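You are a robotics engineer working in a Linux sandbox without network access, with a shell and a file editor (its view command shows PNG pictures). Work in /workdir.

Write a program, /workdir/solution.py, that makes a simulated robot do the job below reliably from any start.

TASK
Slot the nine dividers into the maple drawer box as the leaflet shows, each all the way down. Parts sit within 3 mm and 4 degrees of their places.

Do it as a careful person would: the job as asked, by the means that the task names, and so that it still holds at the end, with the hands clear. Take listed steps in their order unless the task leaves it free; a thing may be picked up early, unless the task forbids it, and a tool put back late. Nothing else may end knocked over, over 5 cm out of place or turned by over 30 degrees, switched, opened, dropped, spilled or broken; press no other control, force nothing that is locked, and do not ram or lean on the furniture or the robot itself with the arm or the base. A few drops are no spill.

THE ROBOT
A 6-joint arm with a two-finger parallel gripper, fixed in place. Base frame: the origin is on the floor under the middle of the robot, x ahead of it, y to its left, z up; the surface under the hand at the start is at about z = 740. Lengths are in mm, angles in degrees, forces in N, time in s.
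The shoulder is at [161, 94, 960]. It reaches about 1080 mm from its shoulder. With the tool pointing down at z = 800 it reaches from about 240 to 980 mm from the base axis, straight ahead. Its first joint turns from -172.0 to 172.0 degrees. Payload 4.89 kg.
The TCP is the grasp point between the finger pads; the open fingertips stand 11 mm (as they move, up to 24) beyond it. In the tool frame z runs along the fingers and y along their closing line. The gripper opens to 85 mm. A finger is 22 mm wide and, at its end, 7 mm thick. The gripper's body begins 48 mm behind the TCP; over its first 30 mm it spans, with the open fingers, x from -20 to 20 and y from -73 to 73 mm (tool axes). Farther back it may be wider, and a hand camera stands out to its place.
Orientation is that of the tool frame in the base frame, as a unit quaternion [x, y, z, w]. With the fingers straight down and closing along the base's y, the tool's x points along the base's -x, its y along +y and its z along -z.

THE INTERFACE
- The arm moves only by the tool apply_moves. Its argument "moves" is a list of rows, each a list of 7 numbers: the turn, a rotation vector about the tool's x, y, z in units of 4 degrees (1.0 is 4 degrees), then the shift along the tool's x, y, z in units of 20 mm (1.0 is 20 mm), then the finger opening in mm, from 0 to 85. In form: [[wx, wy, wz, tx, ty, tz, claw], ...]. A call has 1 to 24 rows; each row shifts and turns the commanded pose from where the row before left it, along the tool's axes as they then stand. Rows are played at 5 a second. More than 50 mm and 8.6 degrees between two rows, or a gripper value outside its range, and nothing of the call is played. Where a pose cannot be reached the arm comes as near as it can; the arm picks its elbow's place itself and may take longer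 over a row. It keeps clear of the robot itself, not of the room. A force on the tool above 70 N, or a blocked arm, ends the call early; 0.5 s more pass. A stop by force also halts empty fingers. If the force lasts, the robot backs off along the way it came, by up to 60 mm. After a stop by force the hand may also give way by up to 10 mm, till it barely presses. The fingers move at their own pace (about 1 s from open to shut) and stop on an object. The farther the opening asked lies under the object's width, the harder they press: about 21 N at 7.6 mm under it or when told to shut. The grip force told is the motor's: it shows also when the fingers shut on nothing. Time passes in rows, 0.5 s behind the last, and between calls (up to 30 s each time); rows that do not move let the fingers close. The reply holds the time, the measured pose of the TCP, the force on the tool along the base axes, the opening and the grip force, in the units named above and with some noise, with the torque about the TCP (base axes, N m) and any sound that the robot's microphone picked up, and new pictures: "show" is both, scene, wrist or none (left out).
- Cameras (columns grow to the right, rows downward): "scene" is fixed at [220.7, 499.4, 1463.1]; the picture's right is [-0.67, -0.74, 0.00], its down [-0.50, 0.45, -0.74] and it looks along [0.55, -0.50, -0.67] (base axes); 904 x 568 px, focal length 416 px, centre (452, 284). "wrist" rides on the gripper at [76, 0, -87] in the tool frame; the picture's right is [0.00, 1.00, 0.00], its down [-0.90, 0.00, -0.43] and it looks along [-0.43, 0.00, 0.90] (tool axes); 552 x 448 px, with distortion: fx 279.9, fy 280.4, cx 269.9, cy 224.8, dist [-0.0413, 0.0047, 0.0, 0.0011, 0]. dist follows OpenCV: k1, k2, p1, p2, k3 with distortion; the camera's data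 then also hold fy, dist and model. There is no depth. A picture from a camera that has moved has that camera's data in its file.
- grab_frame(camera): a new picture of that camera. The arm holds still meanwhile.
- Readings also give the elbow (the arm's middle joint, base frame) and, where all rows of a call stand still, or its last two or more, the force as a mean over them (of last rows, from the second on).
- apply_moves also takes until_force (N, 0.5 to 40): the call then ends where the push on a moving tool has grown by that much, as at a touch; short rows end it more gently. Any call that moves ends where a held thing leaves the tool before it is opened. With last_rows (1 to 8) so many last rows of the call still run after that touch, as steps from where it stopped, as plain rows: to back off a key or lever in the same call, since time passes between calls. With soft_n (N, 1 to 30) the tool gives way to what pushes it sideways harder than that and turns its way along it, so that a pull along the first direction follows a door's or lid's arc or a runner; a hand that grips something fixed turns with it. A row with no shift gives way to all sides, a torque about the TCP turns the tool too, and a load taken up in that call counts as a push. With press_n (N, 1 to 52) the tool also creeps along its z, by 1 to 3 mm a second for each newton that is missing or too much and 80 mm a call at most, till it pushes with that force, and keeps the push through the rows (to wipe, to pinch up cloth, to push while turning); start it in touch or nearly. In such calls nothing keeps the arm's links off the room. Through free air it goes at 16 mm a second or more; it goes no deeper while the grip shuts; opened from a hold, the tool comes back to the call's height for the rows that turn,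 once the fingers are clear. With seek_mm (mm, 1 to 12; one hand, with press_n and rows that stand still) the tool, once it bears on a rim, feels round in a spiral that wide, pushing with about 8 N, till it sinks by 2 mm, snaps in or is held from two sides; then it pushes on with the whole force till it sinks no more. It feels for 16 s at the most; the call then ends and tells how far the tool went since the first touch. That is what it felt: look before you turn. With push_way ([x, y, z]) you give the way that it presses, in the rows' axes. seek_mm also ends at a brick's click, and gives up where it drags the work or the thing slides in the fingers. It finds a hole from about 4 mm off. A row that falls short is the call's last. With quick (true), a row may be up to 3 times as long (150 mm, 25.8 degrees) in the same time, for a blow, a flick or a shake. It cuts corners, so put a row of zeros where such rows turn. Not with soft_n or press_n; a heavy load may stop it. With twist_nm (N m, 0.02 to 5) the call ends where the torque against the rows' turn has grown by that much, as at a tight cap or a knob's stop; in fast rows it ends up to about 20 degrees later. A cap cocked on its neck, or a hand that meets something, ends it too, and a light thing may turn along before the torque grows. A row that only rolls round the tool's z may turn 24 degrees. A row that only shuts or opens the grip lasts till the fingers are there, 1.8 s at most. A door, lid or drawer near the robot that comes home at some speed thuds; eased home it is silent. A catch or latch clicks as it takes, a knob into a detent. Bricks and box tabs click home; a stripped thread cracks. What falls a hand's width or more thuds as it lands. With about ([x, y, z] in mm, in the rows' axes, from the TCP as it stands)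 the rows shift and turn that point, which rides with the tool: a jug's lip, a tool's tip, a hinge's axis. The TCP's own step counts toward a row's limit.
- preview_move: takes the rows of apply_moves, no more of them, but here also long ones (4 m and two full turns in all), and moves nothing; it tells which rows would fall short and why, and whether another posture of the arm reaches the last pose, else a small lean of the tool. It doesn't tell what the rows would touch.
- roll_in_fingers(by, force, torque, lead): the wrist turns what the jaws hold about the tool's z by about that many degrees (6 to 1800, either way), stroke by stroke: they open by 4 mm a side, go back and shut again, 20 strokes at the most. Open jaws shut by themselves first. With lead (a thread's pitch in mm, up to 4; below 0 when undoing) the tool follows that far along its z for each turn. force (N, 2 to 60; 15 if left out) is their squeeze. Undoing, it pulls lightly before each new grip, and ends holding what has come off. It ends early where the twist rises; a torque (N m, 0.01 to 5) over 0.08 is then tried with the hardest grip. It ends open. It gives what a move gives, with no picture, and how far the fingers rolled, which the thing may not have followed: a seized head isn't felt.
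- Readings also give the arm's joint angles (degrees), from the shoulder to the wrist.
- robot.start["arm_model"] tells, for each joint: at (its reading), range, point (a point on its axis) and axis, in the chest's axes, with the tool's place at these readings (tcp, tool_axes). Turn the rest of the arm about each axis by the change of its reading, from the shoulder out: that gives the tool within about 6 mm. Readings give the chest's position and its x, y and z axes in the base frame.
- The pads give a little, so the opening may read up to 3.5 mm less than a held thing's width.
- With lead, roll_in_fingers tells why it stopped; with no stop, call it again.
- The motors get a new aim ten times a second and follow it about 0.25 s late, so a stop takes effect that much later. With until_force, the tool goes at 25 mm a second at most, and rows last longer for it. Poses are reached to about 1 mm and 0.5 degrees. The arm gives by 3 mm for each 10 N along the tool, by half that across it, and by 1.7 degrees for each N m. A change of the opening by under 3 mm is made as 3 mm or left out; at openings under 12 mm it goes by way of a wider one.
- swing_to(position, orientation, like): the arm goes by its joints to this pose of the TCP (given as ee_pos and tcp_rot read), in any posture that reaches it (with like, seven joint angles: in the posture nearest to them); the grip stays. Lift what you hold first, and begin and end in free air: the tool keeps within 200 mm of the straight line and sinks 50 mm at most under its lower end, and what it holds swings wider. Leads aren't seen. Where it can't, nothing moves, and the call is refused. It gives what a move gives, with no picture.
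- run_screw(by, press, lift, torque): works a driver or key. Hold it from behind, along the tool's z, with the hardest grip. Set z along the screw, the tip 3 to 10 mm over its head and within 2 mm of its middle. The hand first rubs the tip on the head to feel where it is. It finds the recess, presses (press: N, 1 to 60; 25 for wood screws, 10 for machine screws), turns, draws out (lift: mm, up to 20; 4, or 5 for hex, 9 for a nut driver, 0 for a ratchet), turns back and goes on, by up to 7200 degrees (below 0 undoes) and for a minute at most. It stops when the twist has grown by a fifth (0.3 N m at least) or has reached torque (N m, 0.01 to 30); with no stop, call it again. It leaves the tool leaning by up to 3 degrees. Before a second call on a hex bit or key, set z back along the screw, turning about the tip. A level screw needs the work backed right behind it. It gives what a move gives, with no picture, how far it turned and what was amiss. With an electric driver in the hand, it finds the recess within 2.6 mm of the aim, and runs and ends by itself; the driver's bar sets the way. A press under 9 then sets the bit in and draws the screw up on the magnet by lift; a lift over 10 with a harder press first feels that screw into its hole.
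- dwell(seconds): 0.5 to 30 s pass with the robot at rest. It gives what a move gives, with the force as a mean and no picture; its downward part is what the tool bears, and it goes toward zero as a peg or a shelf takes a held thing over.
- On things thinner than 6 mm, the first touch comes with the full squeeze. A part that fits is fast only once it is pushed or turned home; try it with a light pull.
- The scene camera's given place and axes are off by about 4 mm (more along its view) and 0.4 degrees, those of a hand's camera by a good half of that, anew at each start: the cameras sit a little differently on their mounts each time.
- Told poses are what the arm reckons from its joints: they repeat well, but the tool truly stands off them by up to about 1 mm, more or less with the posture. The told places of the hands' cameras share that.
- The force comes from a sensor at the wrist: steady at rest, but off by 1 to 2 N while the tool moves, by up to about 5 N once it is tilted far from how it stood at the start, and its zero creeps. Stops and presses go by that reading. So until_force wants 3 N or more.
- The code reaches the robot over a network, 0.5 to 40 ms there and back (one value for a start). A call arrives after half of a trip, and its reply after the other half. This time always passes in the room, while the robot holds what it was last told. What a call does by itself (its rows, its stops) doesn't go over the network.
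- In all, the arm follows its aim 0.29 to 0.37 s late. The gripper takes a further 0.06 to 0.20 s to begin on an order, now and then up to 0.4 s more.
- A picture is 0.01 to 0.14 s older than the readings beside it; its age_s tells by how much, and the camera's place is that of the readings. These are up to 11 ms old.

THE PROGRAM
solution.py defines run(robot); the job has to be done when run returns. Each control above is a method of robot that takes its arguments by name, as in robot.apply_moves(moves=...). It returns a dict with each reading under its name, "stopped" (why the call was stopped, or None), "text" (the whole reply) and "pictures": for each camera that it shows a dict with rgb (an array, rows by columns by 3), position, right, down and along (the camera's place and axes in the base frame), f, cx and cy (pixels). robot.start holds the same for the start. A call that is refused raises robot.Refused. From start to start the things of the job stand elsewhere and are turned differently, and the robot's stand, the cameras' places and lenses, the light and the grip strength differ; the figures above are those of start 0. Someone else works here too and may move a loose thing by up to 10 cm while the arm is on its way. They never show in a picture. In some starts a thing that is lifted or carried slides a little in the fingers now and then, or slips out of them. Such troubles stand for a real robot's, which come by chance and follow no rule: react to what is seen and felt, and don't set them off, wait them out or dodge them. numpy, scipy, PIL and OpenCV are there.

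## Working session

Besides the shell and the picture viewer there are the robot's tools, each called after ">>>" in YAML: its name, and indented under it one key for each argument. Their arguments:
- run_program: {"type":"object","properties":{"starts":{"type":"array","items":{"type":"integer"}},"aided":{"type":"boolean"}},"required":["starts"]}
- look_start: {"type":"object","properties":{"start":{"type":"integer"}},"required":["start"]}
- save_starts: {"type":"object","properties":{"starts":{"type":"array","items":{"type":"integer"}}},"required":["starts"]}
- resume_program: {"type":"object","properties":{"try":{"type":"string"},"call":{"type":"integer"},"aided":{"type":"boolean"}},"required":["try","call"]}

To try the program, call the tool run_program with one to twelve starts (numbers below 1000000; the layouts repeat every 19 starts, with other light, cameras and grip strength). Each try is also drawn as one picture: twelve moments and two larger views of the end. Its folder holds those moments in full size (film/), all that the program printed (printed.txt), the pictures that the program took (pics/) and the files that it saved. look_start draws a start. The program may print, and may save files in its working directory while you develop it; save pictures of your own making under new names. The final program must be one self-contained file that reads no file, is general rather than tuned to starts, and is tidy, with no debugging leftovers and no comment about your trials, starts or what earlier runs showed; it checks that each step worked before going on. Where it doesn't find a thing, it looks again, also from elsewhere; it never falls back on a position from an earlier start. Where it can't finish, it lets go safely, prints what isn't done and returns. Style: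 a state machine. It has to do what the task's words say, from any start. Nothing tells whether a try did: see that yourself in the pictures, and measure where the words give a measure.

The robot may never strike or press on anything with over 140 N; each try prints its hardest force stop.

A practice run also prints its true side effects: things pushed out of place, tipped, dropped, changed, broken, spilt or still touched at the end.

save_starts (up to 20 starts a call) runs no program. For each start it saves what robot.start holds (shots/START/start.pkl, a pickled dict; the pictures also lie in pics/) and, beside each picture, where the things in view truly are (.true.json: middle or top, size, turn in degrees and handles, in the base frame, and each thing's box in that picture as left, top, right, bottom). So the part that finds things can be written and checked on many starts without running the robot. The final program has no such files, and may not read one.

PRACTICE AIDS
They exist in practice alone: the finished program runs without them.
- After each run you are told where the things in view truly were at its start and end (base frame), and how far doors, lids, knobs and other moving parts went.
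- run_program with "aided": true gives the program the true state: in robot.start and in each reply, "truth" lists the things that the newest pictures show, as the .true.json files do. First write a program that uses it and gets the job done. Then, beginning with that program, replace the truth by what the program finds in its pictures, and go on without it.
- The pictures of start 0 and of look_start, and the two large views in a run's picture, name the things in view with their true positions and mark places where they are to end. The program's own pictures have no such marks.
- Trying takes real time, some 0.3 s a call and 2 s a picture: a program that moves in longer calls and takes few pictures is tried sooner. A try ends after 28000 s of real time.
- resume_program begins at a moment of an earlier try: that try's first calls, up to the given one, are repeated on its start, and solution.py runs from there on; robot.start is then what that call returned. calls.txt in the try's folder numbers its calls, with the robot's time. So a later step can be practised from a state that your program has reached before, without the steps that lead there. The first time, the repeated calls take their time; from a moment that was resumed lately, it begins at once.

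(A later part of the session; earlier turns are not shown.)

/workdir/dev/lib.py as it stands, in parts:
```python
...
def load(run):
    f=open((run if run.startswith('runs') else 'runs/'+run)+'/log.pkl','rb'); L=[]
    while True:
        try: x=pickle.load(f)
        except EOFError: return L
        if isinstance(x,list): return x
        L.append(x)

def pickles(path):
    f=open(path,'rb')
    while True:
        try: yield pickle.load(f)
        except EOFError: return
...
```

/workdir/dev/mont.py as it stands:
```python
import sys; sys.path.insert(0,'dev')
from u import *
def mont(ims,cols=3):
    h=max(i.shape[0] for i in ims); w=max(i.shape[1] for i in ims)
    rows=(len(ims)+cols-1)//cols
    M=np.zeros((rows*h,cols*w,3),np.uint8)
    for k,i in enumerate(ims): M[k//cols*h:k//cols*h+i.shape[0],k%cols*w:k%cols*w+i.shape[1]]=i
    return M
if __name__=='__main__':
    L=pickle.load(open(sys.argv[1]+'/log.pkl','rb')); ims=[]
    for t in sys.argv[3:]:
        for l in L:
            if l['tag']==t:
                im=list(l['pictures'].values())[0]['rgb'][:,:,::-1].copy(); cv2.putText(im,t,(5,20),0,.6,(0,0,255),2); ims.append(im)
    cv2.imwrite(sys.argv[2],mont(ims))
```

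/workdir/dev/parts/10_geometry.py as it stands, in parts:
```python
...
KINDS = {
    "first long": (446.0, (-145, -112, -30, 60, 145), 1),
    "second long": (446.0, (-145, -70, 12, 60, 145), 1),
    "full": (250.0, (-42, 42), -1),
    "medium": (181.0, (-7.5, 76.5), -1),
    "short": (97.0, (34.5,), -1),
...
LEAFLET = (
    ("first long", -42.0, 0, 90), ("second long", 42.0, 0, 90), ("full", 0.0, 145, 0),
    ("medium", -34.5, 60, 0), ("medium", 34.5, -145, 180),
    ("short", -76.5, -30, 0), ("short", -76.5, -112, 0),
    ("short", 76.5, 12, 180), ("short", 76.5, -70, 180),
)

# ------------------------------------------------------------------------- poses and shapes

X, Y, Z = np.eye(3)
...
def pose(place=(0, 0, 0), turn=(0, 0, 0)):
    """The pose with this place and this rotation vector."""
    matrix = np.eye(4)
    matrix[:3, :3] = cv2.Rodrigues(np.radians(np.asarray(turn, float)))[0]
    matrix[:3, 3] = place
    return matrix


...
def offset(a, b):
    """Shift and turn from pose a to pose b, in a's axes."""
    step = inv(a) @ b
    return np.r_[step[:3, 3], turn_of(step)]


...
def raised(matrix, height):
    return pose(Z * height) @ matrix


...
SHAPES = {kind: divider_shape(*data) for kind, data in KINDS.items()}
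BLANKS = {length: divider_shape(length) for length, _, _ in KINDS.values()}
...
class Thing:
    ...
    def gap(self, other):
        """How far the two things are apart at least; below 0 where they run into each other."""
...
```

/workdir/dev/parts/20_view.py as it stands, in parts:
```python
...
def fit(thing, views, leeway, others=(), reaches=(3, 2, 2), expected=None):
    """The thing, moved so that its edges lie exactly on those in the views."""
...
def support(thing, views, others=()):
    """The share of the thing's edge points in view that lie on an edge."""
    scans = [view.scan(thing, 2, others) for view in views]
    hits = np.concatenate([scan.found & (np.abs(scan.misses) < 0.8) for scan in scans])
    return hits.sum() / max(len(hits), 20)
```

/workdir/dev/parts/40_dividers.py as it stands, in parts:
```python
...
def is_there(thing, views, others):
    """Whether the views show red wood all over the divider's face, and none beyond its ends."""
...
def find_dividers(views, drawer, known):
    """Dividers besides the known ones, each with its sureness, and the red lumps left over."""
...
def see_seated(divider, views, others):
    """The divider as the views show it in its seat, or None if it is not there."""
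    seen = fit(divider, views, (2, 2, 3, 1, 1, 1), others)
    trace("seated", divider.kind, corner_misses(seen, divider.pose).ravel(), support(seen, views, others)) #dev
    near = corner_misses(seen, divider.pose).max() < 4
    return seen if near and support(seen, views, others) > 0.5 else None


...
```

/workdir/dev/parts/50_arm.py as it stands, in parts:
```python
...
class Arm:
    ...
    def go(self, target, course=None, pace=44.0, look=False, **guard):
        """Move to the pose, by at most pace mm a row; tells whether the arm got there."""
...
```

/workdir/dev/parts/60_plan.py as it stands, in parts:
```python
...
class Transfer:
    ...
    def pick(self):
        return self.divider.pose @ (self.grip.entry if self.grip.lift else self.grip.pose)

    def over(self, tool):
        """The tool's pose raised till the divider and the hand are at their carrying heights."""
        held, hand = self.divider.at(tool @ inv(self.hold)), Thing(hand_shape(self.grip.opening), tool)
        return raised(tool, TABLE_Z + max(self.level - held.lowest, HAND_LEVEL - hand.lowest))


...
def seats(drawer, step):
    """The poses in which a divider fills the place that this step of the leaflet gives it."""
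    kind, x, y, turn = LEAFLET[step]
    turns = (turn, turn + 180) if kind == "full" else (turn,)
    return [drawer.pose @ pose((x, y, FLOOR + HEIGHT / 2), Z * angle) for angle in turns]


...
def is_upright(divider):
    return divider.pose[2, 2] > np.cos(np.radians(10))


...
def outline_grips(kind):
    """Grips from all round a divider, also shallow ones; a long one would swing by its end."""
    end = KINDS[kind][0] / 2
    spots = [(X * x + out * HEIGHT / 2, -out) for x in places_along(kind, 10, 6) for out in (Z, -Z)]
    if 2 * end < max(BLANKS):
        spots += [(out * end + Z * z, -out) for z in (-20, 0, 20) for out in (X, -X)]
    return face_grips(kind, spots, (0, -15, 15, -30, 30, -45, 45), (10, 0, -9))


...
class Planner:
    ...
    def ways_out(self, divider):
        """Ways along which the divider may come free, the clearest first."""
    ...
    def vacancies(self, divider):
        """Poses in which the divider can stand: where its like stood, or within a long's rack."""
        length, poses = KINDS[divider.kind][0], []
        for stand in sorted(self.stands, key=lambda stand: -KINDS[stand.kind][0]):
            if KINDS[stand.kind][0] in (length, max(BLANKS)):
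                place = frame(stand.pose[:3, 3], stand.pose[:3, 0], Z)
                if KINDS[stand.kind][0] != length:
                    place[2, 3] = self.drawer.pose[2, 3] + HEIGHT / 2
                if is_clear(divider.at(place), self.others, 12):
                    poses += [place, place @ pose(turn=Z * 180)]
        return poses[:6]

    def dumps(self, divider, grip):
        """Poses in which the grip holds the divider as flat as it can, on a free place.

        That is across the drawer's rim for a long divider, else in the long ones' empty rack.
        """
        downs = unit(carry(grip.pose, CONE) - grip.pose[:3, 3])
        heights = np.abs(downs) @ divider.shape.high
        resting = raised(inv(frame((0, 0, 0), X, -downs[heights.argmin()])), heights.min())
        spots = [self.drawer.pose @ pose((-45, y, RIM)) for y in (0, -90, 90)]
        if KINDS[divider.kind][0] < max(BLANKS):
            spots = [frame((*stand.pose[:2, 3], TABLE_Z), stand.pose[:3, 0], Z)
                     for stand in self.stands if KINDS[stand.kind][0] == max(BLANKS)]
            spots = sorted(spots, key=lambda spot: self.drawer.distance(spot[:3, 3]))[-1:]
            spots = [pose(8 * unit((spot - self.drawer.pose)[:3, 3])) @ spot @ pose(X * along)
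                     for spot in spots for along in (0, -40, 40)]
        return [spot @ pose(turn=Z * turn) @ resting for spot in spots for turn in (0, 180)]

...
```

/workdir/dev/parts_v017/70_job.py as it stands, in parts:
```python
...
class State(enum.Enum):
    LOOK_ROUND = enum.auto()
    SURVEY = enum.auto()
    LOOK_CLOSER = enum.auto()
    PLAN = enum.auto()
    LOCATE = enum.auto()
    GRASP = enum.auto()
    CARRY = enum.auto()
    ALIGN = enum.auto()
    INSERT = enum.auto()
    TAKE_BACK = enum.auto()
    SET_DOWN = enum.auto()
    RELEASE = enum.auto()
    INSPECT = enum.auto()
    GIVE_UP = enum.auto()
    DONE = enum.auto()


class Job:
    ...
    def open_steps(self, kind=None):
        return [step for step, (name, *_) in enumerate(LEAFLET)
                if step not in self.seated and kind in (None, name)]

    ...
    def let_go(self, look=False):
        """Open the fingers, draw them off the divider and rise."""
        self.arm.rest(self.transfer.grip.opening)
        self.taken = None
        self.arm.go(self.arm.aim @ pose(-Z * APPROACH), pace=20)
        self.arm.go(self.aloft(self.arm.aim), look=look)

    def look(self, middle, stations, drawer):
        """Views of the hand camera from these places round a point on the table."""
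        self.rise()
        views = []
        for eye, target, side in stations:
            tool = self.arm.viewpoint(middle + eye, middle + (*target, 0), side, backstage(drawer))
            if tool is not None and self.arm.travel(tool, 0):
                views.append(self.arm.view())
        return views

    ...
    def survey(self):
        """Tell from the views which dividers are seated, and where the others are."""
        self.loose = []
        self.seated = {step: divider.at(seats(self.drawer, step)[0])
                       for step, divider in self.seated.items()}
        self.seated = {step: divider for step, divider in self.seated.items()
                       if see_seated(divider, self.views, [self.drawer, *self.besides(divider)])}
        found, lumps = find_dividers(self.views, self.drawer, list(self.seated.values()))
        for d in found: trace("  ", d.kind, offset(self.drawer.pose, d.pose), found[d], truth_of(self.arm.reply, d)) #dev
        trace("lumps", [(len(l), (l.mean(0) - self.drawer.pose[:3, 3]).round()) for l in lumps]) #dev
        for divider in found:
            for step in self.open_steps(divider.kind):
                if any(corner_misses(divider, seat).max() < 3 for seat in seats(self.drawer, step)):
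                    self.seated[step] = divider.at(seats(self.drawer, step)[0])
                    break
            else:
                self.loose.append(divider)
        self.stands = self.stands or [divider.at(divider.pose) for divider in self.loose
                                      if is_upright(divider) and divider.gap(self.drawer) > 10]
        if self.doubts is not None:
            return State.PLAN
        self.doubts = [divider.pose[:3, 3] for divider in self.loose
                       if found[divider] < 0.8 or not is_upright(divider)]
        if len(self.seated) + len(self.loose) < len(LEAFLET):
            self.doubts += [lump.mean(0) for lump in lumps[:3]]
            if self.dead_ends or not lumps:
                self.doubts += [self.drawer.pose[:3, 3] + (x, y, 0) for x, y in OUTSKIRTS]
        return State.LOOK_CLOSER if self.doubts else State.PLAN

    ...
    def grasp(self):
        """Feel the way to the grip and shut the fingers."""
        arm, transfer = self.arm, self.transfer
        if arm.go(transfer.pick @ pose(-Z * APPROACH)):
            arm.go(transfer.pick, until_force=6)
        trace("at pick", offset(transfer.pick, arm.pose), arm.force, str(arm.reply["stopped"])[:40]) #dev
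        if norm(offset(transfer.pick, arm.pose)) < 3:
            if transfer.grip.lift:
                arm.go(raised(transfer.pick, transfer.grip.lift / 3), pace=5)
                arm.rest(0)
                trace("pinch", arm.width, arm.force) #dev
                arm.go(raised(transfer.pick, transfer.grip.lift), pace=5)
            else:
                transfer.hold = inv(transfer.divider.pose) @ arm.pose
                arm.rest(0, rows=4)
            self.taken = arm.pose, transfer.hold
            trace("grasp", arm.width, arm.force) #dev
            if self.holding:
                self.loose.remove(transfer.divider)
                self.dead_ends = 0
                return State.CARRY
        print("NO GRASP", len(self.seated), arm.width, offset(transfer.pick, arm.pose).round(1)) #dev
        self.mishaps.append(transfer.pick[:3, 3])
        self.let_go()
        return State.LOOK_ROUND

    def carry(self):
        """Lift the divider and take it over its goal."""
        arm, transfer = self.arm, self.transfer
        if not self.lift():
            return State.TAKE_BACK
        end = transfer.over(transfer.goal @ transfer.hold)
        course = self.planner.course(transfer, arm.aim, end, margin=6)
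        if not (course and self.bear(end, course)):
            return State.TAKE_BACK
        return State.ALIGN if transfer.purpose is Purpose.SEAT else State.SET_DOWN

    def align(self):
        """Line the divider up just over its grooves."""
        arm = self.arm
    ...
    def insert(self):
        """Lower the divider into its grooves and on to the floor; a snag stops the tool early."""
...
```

```bash
cd /workdir && python3 - <<'EOF'
p='dev/parts/70_job.py'; s=open(p).read()
s=s.replace("    GRASP = enum.auto()\n","    GRASP = enum.auto()\n    PULL_FREE = enum.auto()\n")
s=s.replace('''            if self.holding:
                self.loose.remove(transfer.divider)
                self.dead_ends = 0
                return State.CARRY
        print("NO GRASP", len(self.seated), arm.width, offset(transfer.pick, arm.pose).round(1)) #dev
        self.mishaps.append(transfer.pick[:3, 3])
        self.let_go()
        return State.LOOK_ROUND
''','''            if self.holding:
                self.loose.remove(transfer.divider)
                self.dead_ends = 0
                in_rack = is_upright(transfer.divider) and transfer.divider.gap(self.drawer) > 10
                return State.CARRY if in_rack else State.PULL_FREE
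        print("NO GRASP", len(self.seated), arm.width, offset(transfer.pick, arm.pose).round(1)) #dev
        return self.leave()

    def pull_free(self):
        """Draw a fallen divider gently out of where it lies, by whichever way it comes."""
        arm, transfer, start = self.arm, self.transfer, self.arm.aim
        for way in self.planner.ways_out(transfer.divider):
            drawn = pose(way * PULL) @ start
            lifted = raised(drawn, max(0, (transfer.over(drawn) - drawn)[2, 3]))
            if arm.go(drawn, until_force=6) and arm.go(lifted, until_force=6):
                return State.CARRY
            print("CAUGHT", len(self.seated), way.round(1), (arm.pose - start)[:3, 3].round(), arm.width, arm.force) #dev
            arm.go(start, until_force=12)
            if not self.holding:
                break
        return self.leave()
''')
s=s.replace('''    def look(self, middle''','''    def leave(self):
        """Let go of a divider that cannot be taken by this grip, and look anew."""
        self.mishaps.append(self.transfer.pick[:3, 3])
        self.let_go()
        return State.LOOK_ROUND

    def look(self, middle''')
s=s.replace('''        found, lumps = find_dividers(''','''        for step in self.open_steps()[:1]:
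            kind, others = LEAFLET[step][0], [self.drawer, *self.seated.values()]
            divider = Thing(SHAPES[kind], seats(self.drawer, step)[0], kind)
            if step > 1 and see_seated(divider, self.views, others):
                self.seated[step] = divider
        found, lumps = find_dividers(''')
open(p,'w').write(s)
EOF
cat > /tmp/t.py <<'EOF'
import sys; sys.path.insert(0,'/workdir/dev')
from lib import *
import os
for p in sorted(glob.glob('runs/01[67]*/surveys.pkl')):
    run=p.split('/')[1]; n=len(list(pickles(p)))
    if n<2: continue
    L=None; L=load(run); out=[]
    for k in range(n):
        views=None; views,dr,known,truth=survey(run,k,L)
        steps=[s for s in range(9) if not any(norm(d.pose[:3,3]-seats(dr,s)[0][:3,3])<5 for d in known)]
        s=steps[0]; d=Thing(SHAPES[LEAFLET[s][0]],seats(dr,s)[0],LEAFLET[s][0]); o=[dr,*known]
        seen=fit(d,views,(2,2,3,1,1,1),o); out.append(f"{s}:{support(seen,views,o):.2f}{'T' if is_there(d,views,o) else ''}")
    print(run,*out,flush=True)
EOF
export OMP_NUM_THREADS=1 OPENBLAS_NUM_THREADS=1; python3 /tmp/t.py
```

```text
016_start207 0:0.11 0:0.11 3:0.80T 3:0.74T 3:0.81T 3:0.75T 3:0.80T 3:0.75T 3:0.80T 3:0.75T 3:0.84T 3:0.74T
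016_start208 0:0.06 0:0.20 0:0.16 2:0.28 2:0.26 3:0.19 3:0.18 0:0.74T 0:0.77T 0:0.77T
016_start209 0:0.11 0:0.21T 0:0.22T 0:0.20T 0:0.21T 2:0.16 4:0.20 4:0.17 6:0.28 6:0.21 8:0.30 8:0.24 8:0.24 8:0.19
016_start211 0:0.12 0:0.12 0:0.43 0:0.37 1:0.93T 2:0.20 3:0.17 4:0.22 4:0.22 4:0.21 4:0.20 7:0.28 7:0.22 8:0.25 8:0.26 8:0.30 8:0.28
017_start303 0:0.10 2:0.15
017_start307 0:0.17 4:0.27 5:0.24 5:0.25
017_start309 0:0.06 7:0.20
017_start310 0:0.13 0:0.13 3:0.19 6:0.30 6:0.25 8:0.26 8:0.21 8:0.29 8:0.28
017_start311 0:0.07 4:0.18 8:0.25
```

```bash
cd /workdir && python3 - <<'EOF'
p='dev/parts/70_job.py'; s=open(p).read()
s=s.replace('''        for step in self.open_steps()[:1]:
            kind, others = LEAFLET[step][0], [self.drawer, *self.seated.values()]
            divider = Thing(SHAPES[kind], seats(self.drawer, step)[0], kind)
            if step > 1 and see_seated(divider, self.views, others):
                self.seated[step] = divider
''','''        for step in self.open_steps()[:1]:      # a cross divider may have slid into its seat
            kind, others = LEAFLET[step][0], [self.drawer, *self.seated.values()]
            divider = Thing(SHAPES[kind], seats(self.drawer, step)[0], kind)
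            if not is_long(kind) and see_seated(divider, self.views, others):
                self.seated[step] = divider
''')
open(p,'w').write(s)
p='dev/parts/10_geometry.py'; s=open(p).read()
s=s.replace('''# ------------------------------------------------------------------------- poses and shapes
''','''
def is_long(kind):
    return kind.endswith("long")


# ------------------------------------------------------------------------- poses and shapes
''')
open(p,'w').write(s)
p='dev/parts/60_plan.py'; s=open(p).read()
s=s.replace("    if 2 * end < max(BLANKS):\n        spots +=","    if not is_long(kind):\n        spots +=")
s=s.replace("        if KINDS[divider.kind][0] < max(BLANKS):","        if not is_long(divider.kind):")
s=s.replace("for stand in self.stands if KINDS[stand.kind][0] == max(BLANKS)]","for stand in self.stands if is_long(stand.kind)]")
s=s.replace("            if KINDS[stand.kind][0] in (length, max(BLANKS)):","            if is_long(stand.kind) or stand.kind == divider.kind:")
open(p,'w').write(s)
EOF
python3 dev/build.py dev/x_drop.py
```

```text
1851 lines
```

>>> run_program:
  starts: [401,402,403,404,405,406,407,408,409,410,411,412]
  aided: true

```text
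start 401: the program ran to its end; ended at 996 s after 333 calls; force stops 0; side effects: none; picture: runs/018_start401/film.png
truly, at the start (base frame, mm): long divider middle [612.0, 160.0, 773.0], turned -90.0 degrees; long divider middle [576.0, 160.0, 773.0], turned 90.0 degrees; full cross divider middle [750.0, 450.0, 773.0], turned 0.0 degrees; medium cross divider middle [750.0, 500.0, 773.0], turned 0.0 degrees; medium cross divider middle [750.0, 550.0, 773.0], turned 0.0 degrees; short cross divider middle [680.0, -195.0, 773.0], turned 0.0 degrees; short cross divider middle [680.0, -250.0, 773.0], turned 0.0 degrees; short cross divider middle [830.0, -195.0, 773.0], turned 0.0 degrees; short cross divider middle [830.0, -250.0, 773.0], turned 0.0 degrees
truly, at the end (base frame, mm): long divider middle [744.0, 160.0, 780.0], turned -90.0 degrees; long divider middle [827.0, 160.0, 780.0], turned -90.0 degrees; full cross divider middle [786.0, 305.0, 780.0], turned 0.0 degrees; medium cross divider middle [819.0, 14.0, 780.0], turned -180.0 degrees; medium cross divider middle [751.0, 220.0, 780.0], turned 0.0 degrees; short cross divider middle [709.0, 47.0, 780.0], turned 0.0 degrees; short cross divider middle [862.0, 172.0, 780.0], turned -180.0 degrees; short cross divider middle [710.0, 129.0, 780.0], turned 0.0 degrees; short cross divider middle [787.0, -123.0, 748.0], turned -1.0 degrees; maple drawer box middle [785.0, 132.0, 789.0], turned -90.0 degrees; leaflet middle [1102.0, 170.0, 873.0], turned -104.0 degrees
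drops {5: ('carry', 0.38), 6: ('lift', 0.99), 7: ('carry', 0.32), 8: ('align', 0.21)}
LOST 5 SEAT 244.2 [ -35. -160.  163.] None 0.0
LOST 6 SEAT 361.7 [-107. -410.  140.] None 0.0
DISCARD 7 short [ -32. -412.   49.    1.   90.   -1.] 
LAY 7 short [-248.  -15.    4.   58.   69.   79.] 
STAND 7 short [ -50. -246.  101.   90.   -0.   -0.] scoop
LOST 7 SEAT 696.9 [-61.   7. 145.] None 0.0
STAND 7 short [-82.   6.  76.  -7.  63. 112.] 
Not done: not seated are short.
cpu 126 MB 316

start 402: the program ran to its end; ended at 773 s after 197 calls; force stops 0; side effects: none; picture: runs/018_start402/film.png
truly, at the start (base frame, mm): long divider middle [512.0, 160.0, 773.0], turned -90.0 degrees; long divider middle [476.0, 160.0, 773.0], turned 90.0 degrees; full cross divider middle [650.0, 450.0, 773.0], turned 0.0 degrees; medium cross divider middle [650.0, 500.0, 773.0], turned 0.0 degrees; medium cross divider middle [650.0, 550.0, 773.0], turned 0.0 degrees; short cross divider middle [580.0, -195.0, 773.0], turned 0.0 degrees; short cross divider middle [580.0, -250.0, 773.0], turned 0.0 degrees; short cross divider middle [730.0, -195.0, 773.0], turned 0.0 degrees; short cross divider middle [730.0, -250.0, 773.0], turned 0.0 degrees
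truly, at the end (base frame, mm): long divider middle [643.0, 160.0, 780.0], turned -90.0 degrees; long divider middle [750.0, 451.0, 825.0], turned 180.0 degrees; full cross divider middle [652.0, 450.0, 774.0], turned 0.0 degrees; medium cross divider middle [650.0, 500.0, 773.0], turned 0.0 degrees; medium cross divider middle [650.0, 550.0, 773.0], turned 0.0 degrees; short cross divider middle [580.0, -195.0, 773.0], turned 0.0 degrees; short cross divider middle [580.0, -250.0, 773.0], turned 0.0 degrees; short cross divider middle [730.0, -195.0, 773.0], turned 0.0 degrees; short cross divider middle [730.0, -250.0, 773.0], turned 0.0 degrees
drops {1: ('carry', 0.46), 4: ('carry', 0.87), 5: ('carry', 0.65), 8: ('carry', 0.85)}
LOST 1 SEAT 109.3 [-64.  -2. 168.] None 0.0
STAND 1 full [-164.  -38.   75.    5. -126. -124.] scoop
Not done: not seated are second long, full, medium, medium, short, short, short, short.
cpu 238 MB 368

start 403: the program ran to its end; ended at 697 s after 213 calls; force stops 0; side effects: none; picture: runs/018_start403/film.png
truly, at the start (base frame, mm): long divider middle [662.0, 60.0, 773.0], turned -90.0 degrees; long divider middle [626.0, 60.0, 773.0], turned 90.0 degrees; full cross divider middle [800.0, 350.0, 773.0], turned 0.0 degrees; medium cross divider middle [800.0, 400.0, 773.0], turned 0.0 degrees; medium cross divider middle [800.0, 450.0, 773.0], turned 0.0 degrees; short cross divider middle [730.0, -295.0, 773.0], turned 0.0 degrees; short cross divider middle [730.0, -350.0, 773.0], turned 0.0 degrees; short cross divider middle [880.0, -295.0, 773.0], turned 0.0 degrees; short cross divider middle [880.0, -350.0, 773.0], turned 0.0 degrees; maple drawer box middle [835.0, 32.0, 789.0], turned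 -90.0 degrees
truly, at the end (base frame, mm): long divider middle [792.0, 61.0, 780.0], turned -90.0 degrees; long divider middle [876.0, 62.0, 780.0], turned -90.0 degrees; full cross divider middle [835.0, 206.0, 780.0], turned 0.0 degrees; medium cross divider middle [890.0, 361.0, 756.0], turned 7.0 degrees; medium cross divider middle [799.0, 121.0, 780.0], turned 1.0 degrees; short cross divider middle [730.0, -295.0, 773.0], turned 0.0 degrees; short cross divider middle [730.0, -350.0, 773.0], turned 0.0 degrees; short cross divider middle [880.0, -295.0, 773.0], turned 0.0 degrees; short cross divider middle [880.0, -350.0, 773.0], turned 0.0 degrees; maple drawer box middle [835.0, 33.0, 789.0], turned -90.0 degrees
drops {0: ('lift', 0.84), 1: ('carry', 0.77), 4: ('carry', 0.93), 6: ('carry', 0.15)}
LOST 0 SEAT 78.0 [-173.    0.  165.] None 0.0
LOST 1 SEAT 192.9 [ 23. -10. 164.] None 0.0
STAND 1 second long [37. -6. 34. 33. 25. 71.] scoop
LOST 4 SEAT 449.4 [ -11. -145.  139.] None 5.9
TAKE BACK 4
Not done: not seated are medium, short, short, short, short.
cpu 135 MB 316

start 404: the program ran to its end; ended at 1766 s after 425 calls; force stops 1, the hardest at 93 N; side effects: none; picture: runs/018_start404/film.png
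truly, at the start (base frame, mm): long divider middle [612.0, 110.0, 773.0], turned -90.0 degrees; long divider middle [576.0, 110.0, 773.0], turned 90.0 degrees; full cross divider middle [750.0, 400.0, 773.0], turned 0.0 degrees; medium cross divider middle [750.0, 450.0, 773.0], turned 0.0 degrees; medium cross divider middle [750.0, 500.0, 773.0], turned 0.0 degrees; short cross divider middle [680.0, -245.0, 773.0], turned 0.0 degrees; short cross divider middle [680.0, -300.0, 773.0], turned 0.0 degrees; short cross divider middle [830.0, -245.0, 773.0], turned 0.0 degrees; short cross divider middle [830.0, -300.0, 773.0], turned 0.0 degrees; maple drawer box middle [785.0, 82.0, 789.0], turned -90.0 degrees
truly, at the end (base frame, mm): long divider middle [734.0, 112.0, 816.0], turned -90.0 degrees; long divider middle [824.0, 109.0, 788.0], turned -91.0 degrees; full cross divider middle [785.0, 253.0, 840.0], turned 0.0 degrees; medium cross divider middle [750.0, 450.0, 773.0], turned 0.0 degrees; medium cross divider middle [750.0, 500.0, 773.0], turned 0.0 degrees; short cross divider middle [680.0, -245.0, 773.0], turned 0.0 degrees; short cross divider middle [680.0, -300.0, 773.0], turned 0.0 degrees; short cross divider middle [830.0, -245.0, 773.0], turned 0.0 degrees; short cross divider middle [830.0, -300.0, 773.0], turned 0.0 degrees; leaflet middle [1089.0, 176.0, 873.0], turned -91.0 degrees
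drops {0: ('carry', 0.59), 2: ('carry', 0.68), 4: ('lift', 0.54)}
LOST 0 SEAT 110.4 [-42.  -3. 165.] None 0.0
LAY 0 first long [-18.  -0.  77.  73.  73.  67.] 
STAND 0 first long [ -50. -246.  101.   90.    0.    0.] scoop
LOST 1 SEAT 335.9 [-208.    7.  166.] stopped in row 6: the held thi 0.0
LOST 2 SEAT 452.3 [-79. 145. 141.] None 6.0
TAKE BACK 2
TAKE BACK 0
STAND 0 second long [42.  1. 40. -2.  0. 90.] 
CAUGHT 0 [0. 0. 1.] [-1.  0. 14.] 6.0 [-2.6 -0.7 -3. ]
STAND 0 second long [42.  2. 40. -1.  1. 90.] 
CAUGHT 0 [0. 0. 1.] [-1. -0. 25.] 6.0 [-3.98 -0.1  -6.07]
Not done: not seated are first long, second long, full, medium, medium, short, short, short, short.
cpu 677 MB 399

start 405: the program ran to its end; ended at 969 s after 337 calls; force stops 0; side effects: none; picture: runs/018_start405/film.png
truly, at the start (base frame, mm): long divider middle [612.0, 110.0, 773.0], turned -90.0 degrees; long divider middle [576.0, 110.0, 773.0], turned 90.0 degrees; full cross divider middle [750.0, 400.0, 773.0], turned 0.0 degrees; medium cross divider middle [750.0, 450.0, 773.0], turned 0.0 degrees; medium cross divider middle [750.0, 500.0, 773.0], turned 0.0 degrees; short cross divider middle [680.0, -245.0, 773.0], turned 0.0 degrees; short cross divider middle [680.0, -300.0, 773.0], turned 0.0 degrees; short cross divider middle [830.0, -245.0, 773.0], turned 0.0 degrees; short cross divider middle [830.0, -300.0, 773.0], turned 0.0 degrees; maple drawer box middle [785.0, 82.0, 789.0], turned -90.0 degrees
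truly, at the end (base frame, mm): long divider middle [744.0, 110.0, 780.0], turned -90.0 degrees; long divider middle [828.0, 110.0, 780.0], turned -90.0 degrees; full cross divider middle [786.0, 255.0, 780.0], turned 0.0 degrees; medium cross divider middle [820.0, -35.0, 780.0], turned -180.0 degrees; medium cross divider middle [751.0, 170.0, 780.0], turned 0.0 degrees; short cross divider middle [862.0, 122.0, 780.0], turned 180.0 degrees; short cross divider middle [710.0, -2.0, 780.0], turned 0.0 degrees; short cross divider middle [862.0, 40.0, 780.0], turned -180.0 degrees; short cross divider middle [709.0, 80.0, 780.0], turned 0.0 degrees; maple drawer box middle [785.0, 82.0, 789.0], turned -90.0 degrees; leaflet middle [1108.0, 81.0, 873.0], turned -86.0 degrees
drops {0: ('carry', 0.18), 3: ('carry', 0.94), 4: ('align', 0.3), 6: ('carry', 0.62)}
LOST 0 SEAT 80.0 [-60.  -3. 165.] None 0.0
LAY 0 first long [-81.   1.  77.  72.  72.  67.] 
STAND 0 first long [ -50. -246.  101.   90.   -0.   -0.] scoop
LOST 0 SEAT 276.9 [-173.   -3.  164.] stopped in row 6: the held thi 0.0
LOST 3 SEAT 436.3 [-77. 391. 140.] stopped in row 5: the held thi 0.0
LOST 3 SEAT 506.2 [-76.  60. 142.] None 0.0
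LET FALL at align 4
LOST 6 SEAT 715.4 [ -76. -113.  163.] None 0.0
LAY 6 short [-64. -90.  50. -84. -38. -37.] 
STAND 8 short [ -50. -238.  101.  -90.    0.    0.] scoop
All nine dividers are seated.
cpu 186 MB 294

start 406: the program ran to its end; ended at 1461 s after 491 calls; force stops 0; side effects: none; picture: runs/018_start406/film.png
truly, at the start (base frame, mm): long divider middle [612.0, 110.0, 773.0], turned -90.0 degrees; long divider middle [576.0, 110.0, 773.0], turned 90.0 degrees; full cross divider middle [750.0, 400.0, 773.0], turned 0.0 degrees; medium cross divider middle [750.0, 450.0, 773.0], turned 0.0 degrees; medium cross divider middle [750.0, 500.0, 773.0], turned 0.0 degrees; short cross divider middle [680.0, -245.0, 773.0], turned 0.0 degrees; short cross divider middle [680.0, -300.0, 773.0], turned 0.0 degrees; short cross divider middle [830.0, -245.0, 773.0], turned 0.0 degrees; short cross divider middle [830.0, -300.0, 773.0], turned 0.0 degrees; maple drawer box middle [785.0, 82.0, 789.0], turned -90.0 degrees
truly, at the end (base frame, mm): long divider middle [743.0, 110.0, 780.0], turned -90.0 degrees; long divider middle [827.0, 110.0, 780.0], turned -90.0 degrees; full cross divider middle [786.0, 255.0, 780.0], turned 0.0 degrees; medium cross divider middle [751.0, 171.0, 780.0], turned 0.0 degrees; medium cross divider middle [819.0, -35.0, 780.0], turned 180.0 degrees; short cross divider middle [862.0, 40.0, 780.0], turned -180.0 degrees; short cross divider middle [862.0, 122.0, 780.0], turned -180.0 degrees; short cross divider middle [709.0, -2.0, 780.0], turned 0.0 degrees; short cross divider middle [708.0, 80.0, 780.0], turned 0.0 degrees; maple drawer box middle [785.0, 82.0, 789.0], turned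 -90.0 degrees; leaflet middle [1086.0, 193.0, 873.0], turned -95.0 degrees
drops {0: ('carry', 0.43), 1: ('carry', 0.68), 2: ('align', 0.13), 3: ('carry', 0.26)}
LOST 0 SEAT 75.8 [-174.   -3.  165.] stopped in row 5: the held thi 0.0
LOST 0 SEAT 156.5 [-43.   1. 175.] None 0.0
LAY 0 first long [-43.  -0.  76.  71.  71.  69.] 
STAND 0 first long [ -50. -246.  101.   90.   -0.   -0.] scoop
LOST 0 SEAT 351.7 [-174.   -3.  164.] stopped in row 5: the held thi 0.0
LOST 0 SEAT 423.1 [-174.   -2.  165.] stopped in row 5: the held thi 0.0
LOST 1 SEAT 533.5 [ -0.  -6. 166.] None 0.0
LAY 1 second long [-32.  22.  75. -82. -40.  40.] 
STAND 1 second long [ -50. -238.  101.  -90.   -0.   -0.] scoop
SNAG 1 36.8
LET FALL at align 2
TAKE BACK 2
LOST 3 SEAT 879.9 [-76. 204. 141.] None 0.0
DISCARD 4 medium [-53. 268.  24. 129.   2.   3.] 
LAY 4 medium [-235.  -42.    6.   63.   63.   74.] 
CAUGHT 4 [0. 0. 1.] [ 0. -0. 50.] 30.4 [ 0.4 -1.  -0.8]
LAY 4 medium [-246.  -43.    4.   64.   64.   72.] 
STAND 4 medium [ -50. -246.  101.   90.   -0.    0.] scoop
All nine dividers are seated.
cpu 286 MB 311

start 407: the program ran to its end; ended at 496 s after 150 calls; force stops 0; side effects: none; picture: runs/018_start407/film.png
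truly, at the start (base frame, mm): long divider middle [712.0, 110.0, 773.0], turned -90.0 degrees; long divider middle [676.0, 110.0, 773.0], turned 90.0 degrees; full cross divider middle [850.0, 400.0, 773.0], turned 0.0 degrees; medium cross divider middle [850.0, 450.0, 773.0], turned 0.0 degrees; medium cross divider middle [850.0, 500.0, 773.0], turned 0.0 degrees; short cross divider middle [780.0, -245.0, 773.0], turned 0.0 degrees; short cross divider middle [780.0, -300.0, 773.0], turned 0.0 degrees; short cross divider middle [930.0, -245.0, 773.0], turned 0.0 degrees; short cross divider middle [930.0, -300.0, 773.0], turned 0.0 degrees
truly, at the end (base frame, mm): long divider middle [843.0, 110.0, 780.0], turned -90.0 degrees; long divider middle [927.0, 110.0, 780.0], turned -90.0 degrees; full cross divider middle [885.0, 255.0, 780.0], turned 0.0 degrees; medium cross divider middle [850.0, 170.0, 780.0], turned 0.0 degrees; medium cross divider middle [823.0, 374.0, 762.0], turned 3.0 degrees; short cross divider middle [780.0, -245.0, 773.0], turned 0.0 degrees; short cross divider middle [780.0, -300.0, 773.0], turned 0.0 degrees; short cross divider middle [930.0, -245.0, 773.0], turned 0.0 degrees; short cross divider middle [930.0, -300.0, 773.0], turned 0.0 degrees; maple drawer box middle [885.0, 82.0, 789.0], turned -90.0 degrees
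drops {1: ('align', 0.98), 3: ('carry', 0.18), 4: ('carry', 0.27), 7: ('carry', 0.55)}
LET FALL at align 1
LOST 3 SEAT 223.3 [-62. 246. 142.] None 0.0
Not done: not seated are medium, short, short, short, short.
cpu 117 MB 312

start 408: the program ran to its end; ended at 983 s after 335 calls; force stops 0; side effects: none; picture: runs/018_start408/film.png
truly, at the start (base frame, mm): long divider middle [612.0, 160.0, 773.0], turned -90.0 degrees; long divider middle [552.0, 142.0, 768.0], turned 90.0 degrees; full cross divider middle [750.0, 450.0, 773.0], turned 0.0 degrees; medium cross divider middle [750.0, 500.0, 773.0], turned 0.0 degrees; medium cross divider middle [750.0, 550.0, 773.0], turned 0.0 degrees; short cross divider middle [680.0, -195.0, 773.0], turned 0.0 degrees; short cross divider middle [680.0, -250.0, 773.0], turned 0.0 degrees; short cross divider middle [830.0, -195.0, 773.0], turned 0.0 degrees; short cross divider middle [830.0, -250.0, 773.0], turned 0.0 degrees
truly, at the end (base frame, mm): long divider middle [744.0, 160.0, 780.0], turned -90.0 degrees; long divider middle [827.0, 160.0, 780.0], turned -90.0 degrees; full cross divider middle [785.0, 305.0, 780.0], turned 0.0 degrees; medium cross divider middle [820.0, 15.0, 780.0], turned -180.0 degrees; medium cross divider middle [751.0, 220.0, 780.0], turned 0.0 degrees; short cross divider middle [862.0, 172.0, 780.0], turned 180.0 degrees; short cross divider middle [709.0, 47.0, 780.0], turned 0.0 degrees; short cross divider middle [614.0, 202.0, 743.0], turned 88.0 degrees; short cross divider middle [709.0, 129.0, 780.0], turned 0.0 degrees; maple drawer box middle [785.0, 132.0, 789.0], turned -90.0 degrees
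drops {5: ('lift', 0.15), 6: ('lift', 0.2), 8: ('carry', 0.5)}
LOST 5 SEAT 293.4 [  45. -410.  143.] None 0.0
LOST 6 SEAT 389.9 [  45. -355.  164.] None 0.0
LAY 8 short [ 105. -423.    3.   77.   58.   57.] 
NO GRASP 8 66.0 [ -0.1  -0.2 -18.8   0.    0.1  -0.2]
LAY 8 short [ 105. -423.    3.   77.   58.   57.] 
NO GRASP 8 66.3 [ -0.1   0.4 -12.6  -0.5   0.1  -0.2]
LAY 8 short [ 105. -423.    3.   77.   58.   57.] 
STAND 8 short [ -50. -246.  101.   90.   -0.    0.] scoop
LOST 8 SEAT 777.6 [-173.    1.  144.] stopped in row 5: the held thi 0.0
Not done: not seated are short.
cpu 123 MB 301

start 409: the program ran to its end; ended at 718 s after 266 calls; force stops 0; side effects: none; picture: runs/018_start409/film.png
truly, at the start (base frame, mm): long divider middle [512.0, 110.0, 773.0], turned -90.0 degrees; long divider middle [476.0, 110.0, 773.0], turned 90.0 degrees; full cross divider middle [650.0, 400.0, 773.0], turned 0.0 degrees; medium cross divider middle [650.0, 450.0, 773.0], turned 0.0 degrees; medium cross divider middle [650.0, 500.0, 773.0], turned 0.0 degrees; short cross divider middle [580.0, -245.0, 773.0], turned 0.0 degrees; short cross divider middle [580.0, -300.0, 773.0], turned 0.0 degrees; short cross divider middle [730.0, -245.0, 773.0], turned 0.0 degrees; short cross divider middle [730.0, -300.0, 773.0], turned 0.0 degrees; maple drawer box middle [685.0, 82.0, 789.0], turned -90.0 degrees; leaflet middle [973.0, 178.0, 873.0], turned -85.0 degrees
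truly, at the end (base frame, mm): long divider middle [644.0, 110.0, 780.0], turned -90.0 degrees; long divider middle [728.0, 110.0, 780.0], turned -90.0 degrees; full cross divider middle [686.0, 255.0, 780.0], turned 0.0 degrees; medium cross divider middle [720.0, -34.0, 780.0], turned 180.0 degrees; medium cross divider middle [652.0, 171.0, 780.0], turned 0.0 degrees; short cross divider middle [762.0, 122.0, 780.0], turned -180.0 degrees; short cross divider middle [609.0, -3.0, 780.0], turned 0.0 degrees; short cross divider middle [610.0, 79.0, 780.0], turned 0.0 degrees; short cross divider middle [763.0, 40.0, 780.0], turned 180.0 degrees; maple drawer box middle [685.0, 82.0, 789.0], turned -90.0 degrees; leaflet middle [973.0, 178.0, 873.0], turned -85.0 degrees
drops {5: ('carry', 0.46), 8: ('carry', 0.28)}
LOST 5 SEAT 234.0 [ -45. -125.  163.] None 0.0
LAY 4 short [ -14. -143.   71.  -88.   25.  -25.] 
STAND 4 short [ -50. -238.  101.  -90.    0.    0.] scoop
LOST 8 SEAT 542.6 [-58. -31. 146.] None 0.0
LAY 8 short [-76.  26.  46. -38. 104. 104.] 
STAND 8 short [ -50. -238.  101.    0.  127.  127.] scoop
All nine dividers are seated.
cpu 104 MB 295

start 410: the program ran to its end; ended at 1006 s after 259 calls; force stops 1, the hardest at 89 N; side effects: none; picture: runs/018_start410/film.png
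truly, at the start (base frame, mm): long divider middle [512.0, 110.0, 773.0], turned -90.0 degrees; long divider middle [476.0, 110.0, 773.0], turned 90.0 degrees; full cross divider middle [650.0, 400.0, 773.0], turned 0.0 degrees; medium cross divider middle [650.0, 450.0, 773.0], turned 0.0 degrees; medium cross divider middle [650.0, 500.0, 773.0], turned 0.0 degrees; short cross divider middle [580.0, -245.0, 773.0], turned 0.0 degrees; short cross divider middle [580.0, -300.0, 773.0], turned 0.0 degrees; short cross divider middle [730.0, -245.0, 773.0], turned 0.0 degrees; short cross divider middle [730.0, -300.0, 773.0], turned 0.0 degrees
truly, at the end (base frame, mm): long divider middle [628.0, 144.0, 790.0], turned -90.0 degrees; long divider middle [713.0, 144.0, 803.0], turned -90.0 degrees; full cross divider middle [663.0, 289.0, 835.0], turned 0.0 degrees; medium cross divider middle [650.0, 450.0, 773.0], turned 0.0 degrees; medium cross divider middle [650.0, 500.0, 773.0], turned 0.0 degrees; leaflet middle [1045.0, 190.0, 873.0], turned -93.0 degrees
drops {1: ('carry', 0.12), 2: ('carry', 0.68), 3: ('carry', 0.79), 6: ('align', 0.3)}
LOST 1 SEAT 104.7 [-173.    6.  165.] None 0.0
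LAY 1 second long [-223.   -7.   14.  -77.   58.  -61.] 
STAND 1 second long [ -50. -246.  101.    0. -127.  127.] scoop
LOST 2 SEAT 348.7 [-79. 144. 142.] None 6.0
TAKE BACK 2
Not done: not seated are first long, second long, full, medium, medium, short, short, short, short.
cpu 306 MB 381

start 411: the program ran to its end; ended at 1075 s after 339 calls; force stops 0; side effects: none; picture: runs/018_start411/film.png
truly, at the start (base frame, mm): long divider middle [562.0, 160.0, 773.0], turned -90.0 degrees; long divider middle [526.0, 160.0, 773.0], turned 90.0 degrees; full cross divider middle [700.0, 450.0, 773.0], turned 0.0 degrees; medium cross divider middle [700.0, 500.0, 773.0], turned 0.0 degrees; medium cross divider middle [700.0, 550.0, 773.0], turned 0.0 degrees; short cross divider middle [630.0, -195.0, 773.0], turned 0.0 degrees; short cross divider middle [630.0, -250.0, 773.0], turned 0.0 degrees; short cross divider middle [780.0, -195.0, 773.0], turned 0.0 degrees; short cross divider middle [780.0, -250.0, 773.0], turned 0.0 degrees
truly, at the end (base frame, mm): long divider middle [694.0, 161.0, 780.0], turned -90.0 degrees; long divider middle [778.0, 161.0, 780.0], turned -90.0 degrees; full cross divider middle [735.0, 306.0, 780.0], turned 0.0 degrees; medium cross divider middle [770.0, 15.0, 780.0], turned -180.0 degrees; medium cross divider middle [701.0, 221.0, 780.0], turned 0.0 degrees; short cross divider middle [812.0, 173.0, 780.0], turned 180.0 degrees; short cross divider middle [659.0, 49.0, 780.0], turned 0.0 degrees; short cross divider middle [660.0, 130.0, 780.0], turned 0.0 degrees
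drops {8: ('carry', 0.27)}
LOST 1 SEAT 99.4 [-209.    7.  165.] stopped in row 5: the held thi 0.0
SNAG 2 24.6
LOST 6 SEAT 344.6 [  44. -355.  164.] stopped in row 6: the held thi 0.0
DISCARD 8 short [  98. -354.   49.    1.   90.   -1.] 
LAY 8 short [-244.  -19.    4.   50.   78.   88.] 
Not done: not seated are short.
cpu 119 MB 368

start 412: the program ran to its end; ended at 1116 s after 378 calls; force stops 0; side effects: none; picture: runs/018_start412/film.png
truly, at the start (base frame, mm): long divider middle [512.0, 110.0, 773.0], turned -90.0 degrees; long divider middle [476.0, 110.0, 773.0], turned 90.0 degrees; full cross divider middle [650.0, 400.0, 773.0], turned 0.0 degrees; medium cross divider middle [650.0, 450.0, 773.0], turned 0.0 degrees; medium cross divider middle [650.0, 500.0, 773.0], turned 0.0 degrees; short cross divider middle [580.0, -245.0, 773.0], turned 0.0 degrees; short cross divider middle [580.0, -300.0, 773.0], turned 0.0 degrees; short cross divider middle [730.0, -245.0, 773.0], turned 0.0 degrees; short cross divider middle [730.0, -300.0, 773.0], turned 0.0 degrees
truly, at the end (base frame, mm): long divider middle [644.0, 109.0, 780.0], turned -90.0 degrees; long divider middle [727.0, 109.0, 780.0], turned -90.0 degrees; full cross divider middle [685.0, 255.0, 780.0], turned 0.0 degrees; medium cross divider middle [720.0, -35.0, 780.0], turned 180.0 degrees; medium cross divider middle [651.0, 170.0, 780.0], turned 0.0 degrees; short cross divider middle [761.0, 121.0, 780.0], turned 180.0 degrees; short cross divider middle [608.0, -3.0, 780.0], turned 0.0 degrees; short cross divider middle [597.0, 41.0, 784.0], turned 90.0 degrees; short cross divider middle [608.0, 80.0, 780.0], turned 0.0 degrees;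 maple drawer box middle [685.0, 82.0, 789.0], turned -90.0 degrees
drops {0: ('carry', 0.88), 1: ('carry', 0.54), 6: ('carry', 0.71), 8: ('carry', 0.2)}
LOST 0 SEAT 82.0 [-41.  -0. 165.] None 0.0
LOST 1 SEAT 154.3 [-210.   12.  165.] stopped in row 5: the held thi 0.0
LOST 1 SEAT 225.4 [-210.   13.  165.] stopped in row 5: the held thi 0.0
LOST 1 SEAT 304.8 [-43.  -3. 166.] None 0.0
STAND 1 second long [-41. -29.  75.  89.  13.  13.] scoop
LOST 2 SEAT 451.2 [-116.  290.  141.] stopped in row 5: the held thi 0.0
SNAG 2 29.9
LOST 6 SEAT 650.5 [  42. -355.  164.] stopped in row 5: the held thi 0.0
LOST 6 SEAT 719.6 [ -80. -112.  166.] None 0.0
SNAG 6 4.2
SNAG 6 24.1
LOST 7 SEAT 858.5 [-103. -355.  164.] stopped in row 5: the held thi 0.0
Not done: not seated are short.
cpu 178 MB 310
```

```bash
cd /workdir && grep -n "" runs/018_start410/trace.txt | sed -n '/== CARRY 2/,$p' | head -30 | cut -c1-220; cat dev/calls.py | head -20; grep -n "force" runs/018_start410/calls.txt | head -3
```

```text
177:== CARRY 2 339.7
178:borne True [570.8 400.2 879.9] 6.0 None []
179:held [ 0.46  0.43 -2.78  0.09  0.24 -0.02] 1.05 6.0 | err [-0.2  0.4 -2.3] rise 2/0 yaw 0.0 tilt 0
180:borne True [570.9 400.2 882.9] 6.0 None []
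181:held [-0.01  0.01 -0.1   0.02 -0.06  0.  ] 1.11 6.0 | err [-0.4  0.3 -2.8] rise 2/1 yaw 0.0 tilt 0
182:borne False [605.6 254.4 881.7] 6.0 None []
183:== TAKE_BACK 2 348.7
184:== SET_DOWN 2 351.2
185:down 94.4 [ 0.6 -1.6  2.9] stopped in row 1: the force on the tool 
186:down 103.5 [ 1.  -5.2  1. ] stopped in row 1: the force on the tool 
187:down 17.0 [3.5 1.8 4. ] stopped in row 3: the force on the tool 
188:down 17.2 [2.5 0.8 4.5] stopped in row 1: the force on the tool 
189:down 17.7 [1.  1.3 4.1] stopped in row 1: the force on the tool 
190:== RELEASE 2 377.3
191:== LOOK_ROUND 2 382.6
192:drawer [668.79 145.09 751.08   0.     0.     0.03] [ 1.62 -3.37 -7.93 -0.62 -0.23 -0.4 ] 14
193:== SURVEY 2 427.2
194:seated first long [0.32 1.44 0.59 0.28 0.51 5.86] 0.6
195:seated second long [0.57 0.9  3.32 0.57 0.07 2.68] 0.41
196:guess False 0.39 446.0 [ 42.94   6.78  72.37 -21.29 -21.62  88.76] False
197:guess False 0.49 250.0 [ 38.   -98.65  60.83  -4.78  -3.81  90.17] False
198:guess False 0.57 446.0 [ -42.57    3.13   43.77 -127.07 -126.54   -0.5 ] True
199:guess False 0.56 250.0 [-41.06 -95.95  39.52 127.56 126.23   1.22] False
200:guess False 0.5 446.0 [ 42.85  -0.76  53.9  127.02 125.41  -4.07] True
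201:guess False 0.53 250.0 [ 41.17 -98.18  59.88 126.85 126.61  -2.19] False
202:guess False 0.6 181.0 [ -20.03  306.79   24.16 -177.66    0.03   -1.28] True
203:guess False 0.51 250.0 [  14.46  307.4    23.58 -176.5    -0.02    0.3 ] False
204:guess False 0.69 181.0 [-20.   305.6   24.61   0.08 179.39  -0.48] True
205:guess False 0.69 181.0 [-19.8  355.38  22.9   -0.73  -0.29   0.02] True
206:guess False 0.59 97.0 [  60.07 -445.47   26.     -1.     -1.8    -0.08] True
from lib import *
L=load(sys.argv[1]); a,b=int(sys.argv[2]),int(sys.argv[3])
for i,(n,k,r) in enumerate(L):
    if a<=i<=b and "time_s" in r:
        print(i,n,len(k.get('moves',[])),{x:y for x,y in k.items() if x!='moves'},'t',r['time_s'],np.array(r['ee_pos']),np.array(r['joint angles']),'w',r['grip_width'],'F',np.array(r['ft_force']),str(r.get('stopped'))[:150],[l for l in r.get('text','').split('\n') if 'heard' in l or 'note' in l.lower()])
```

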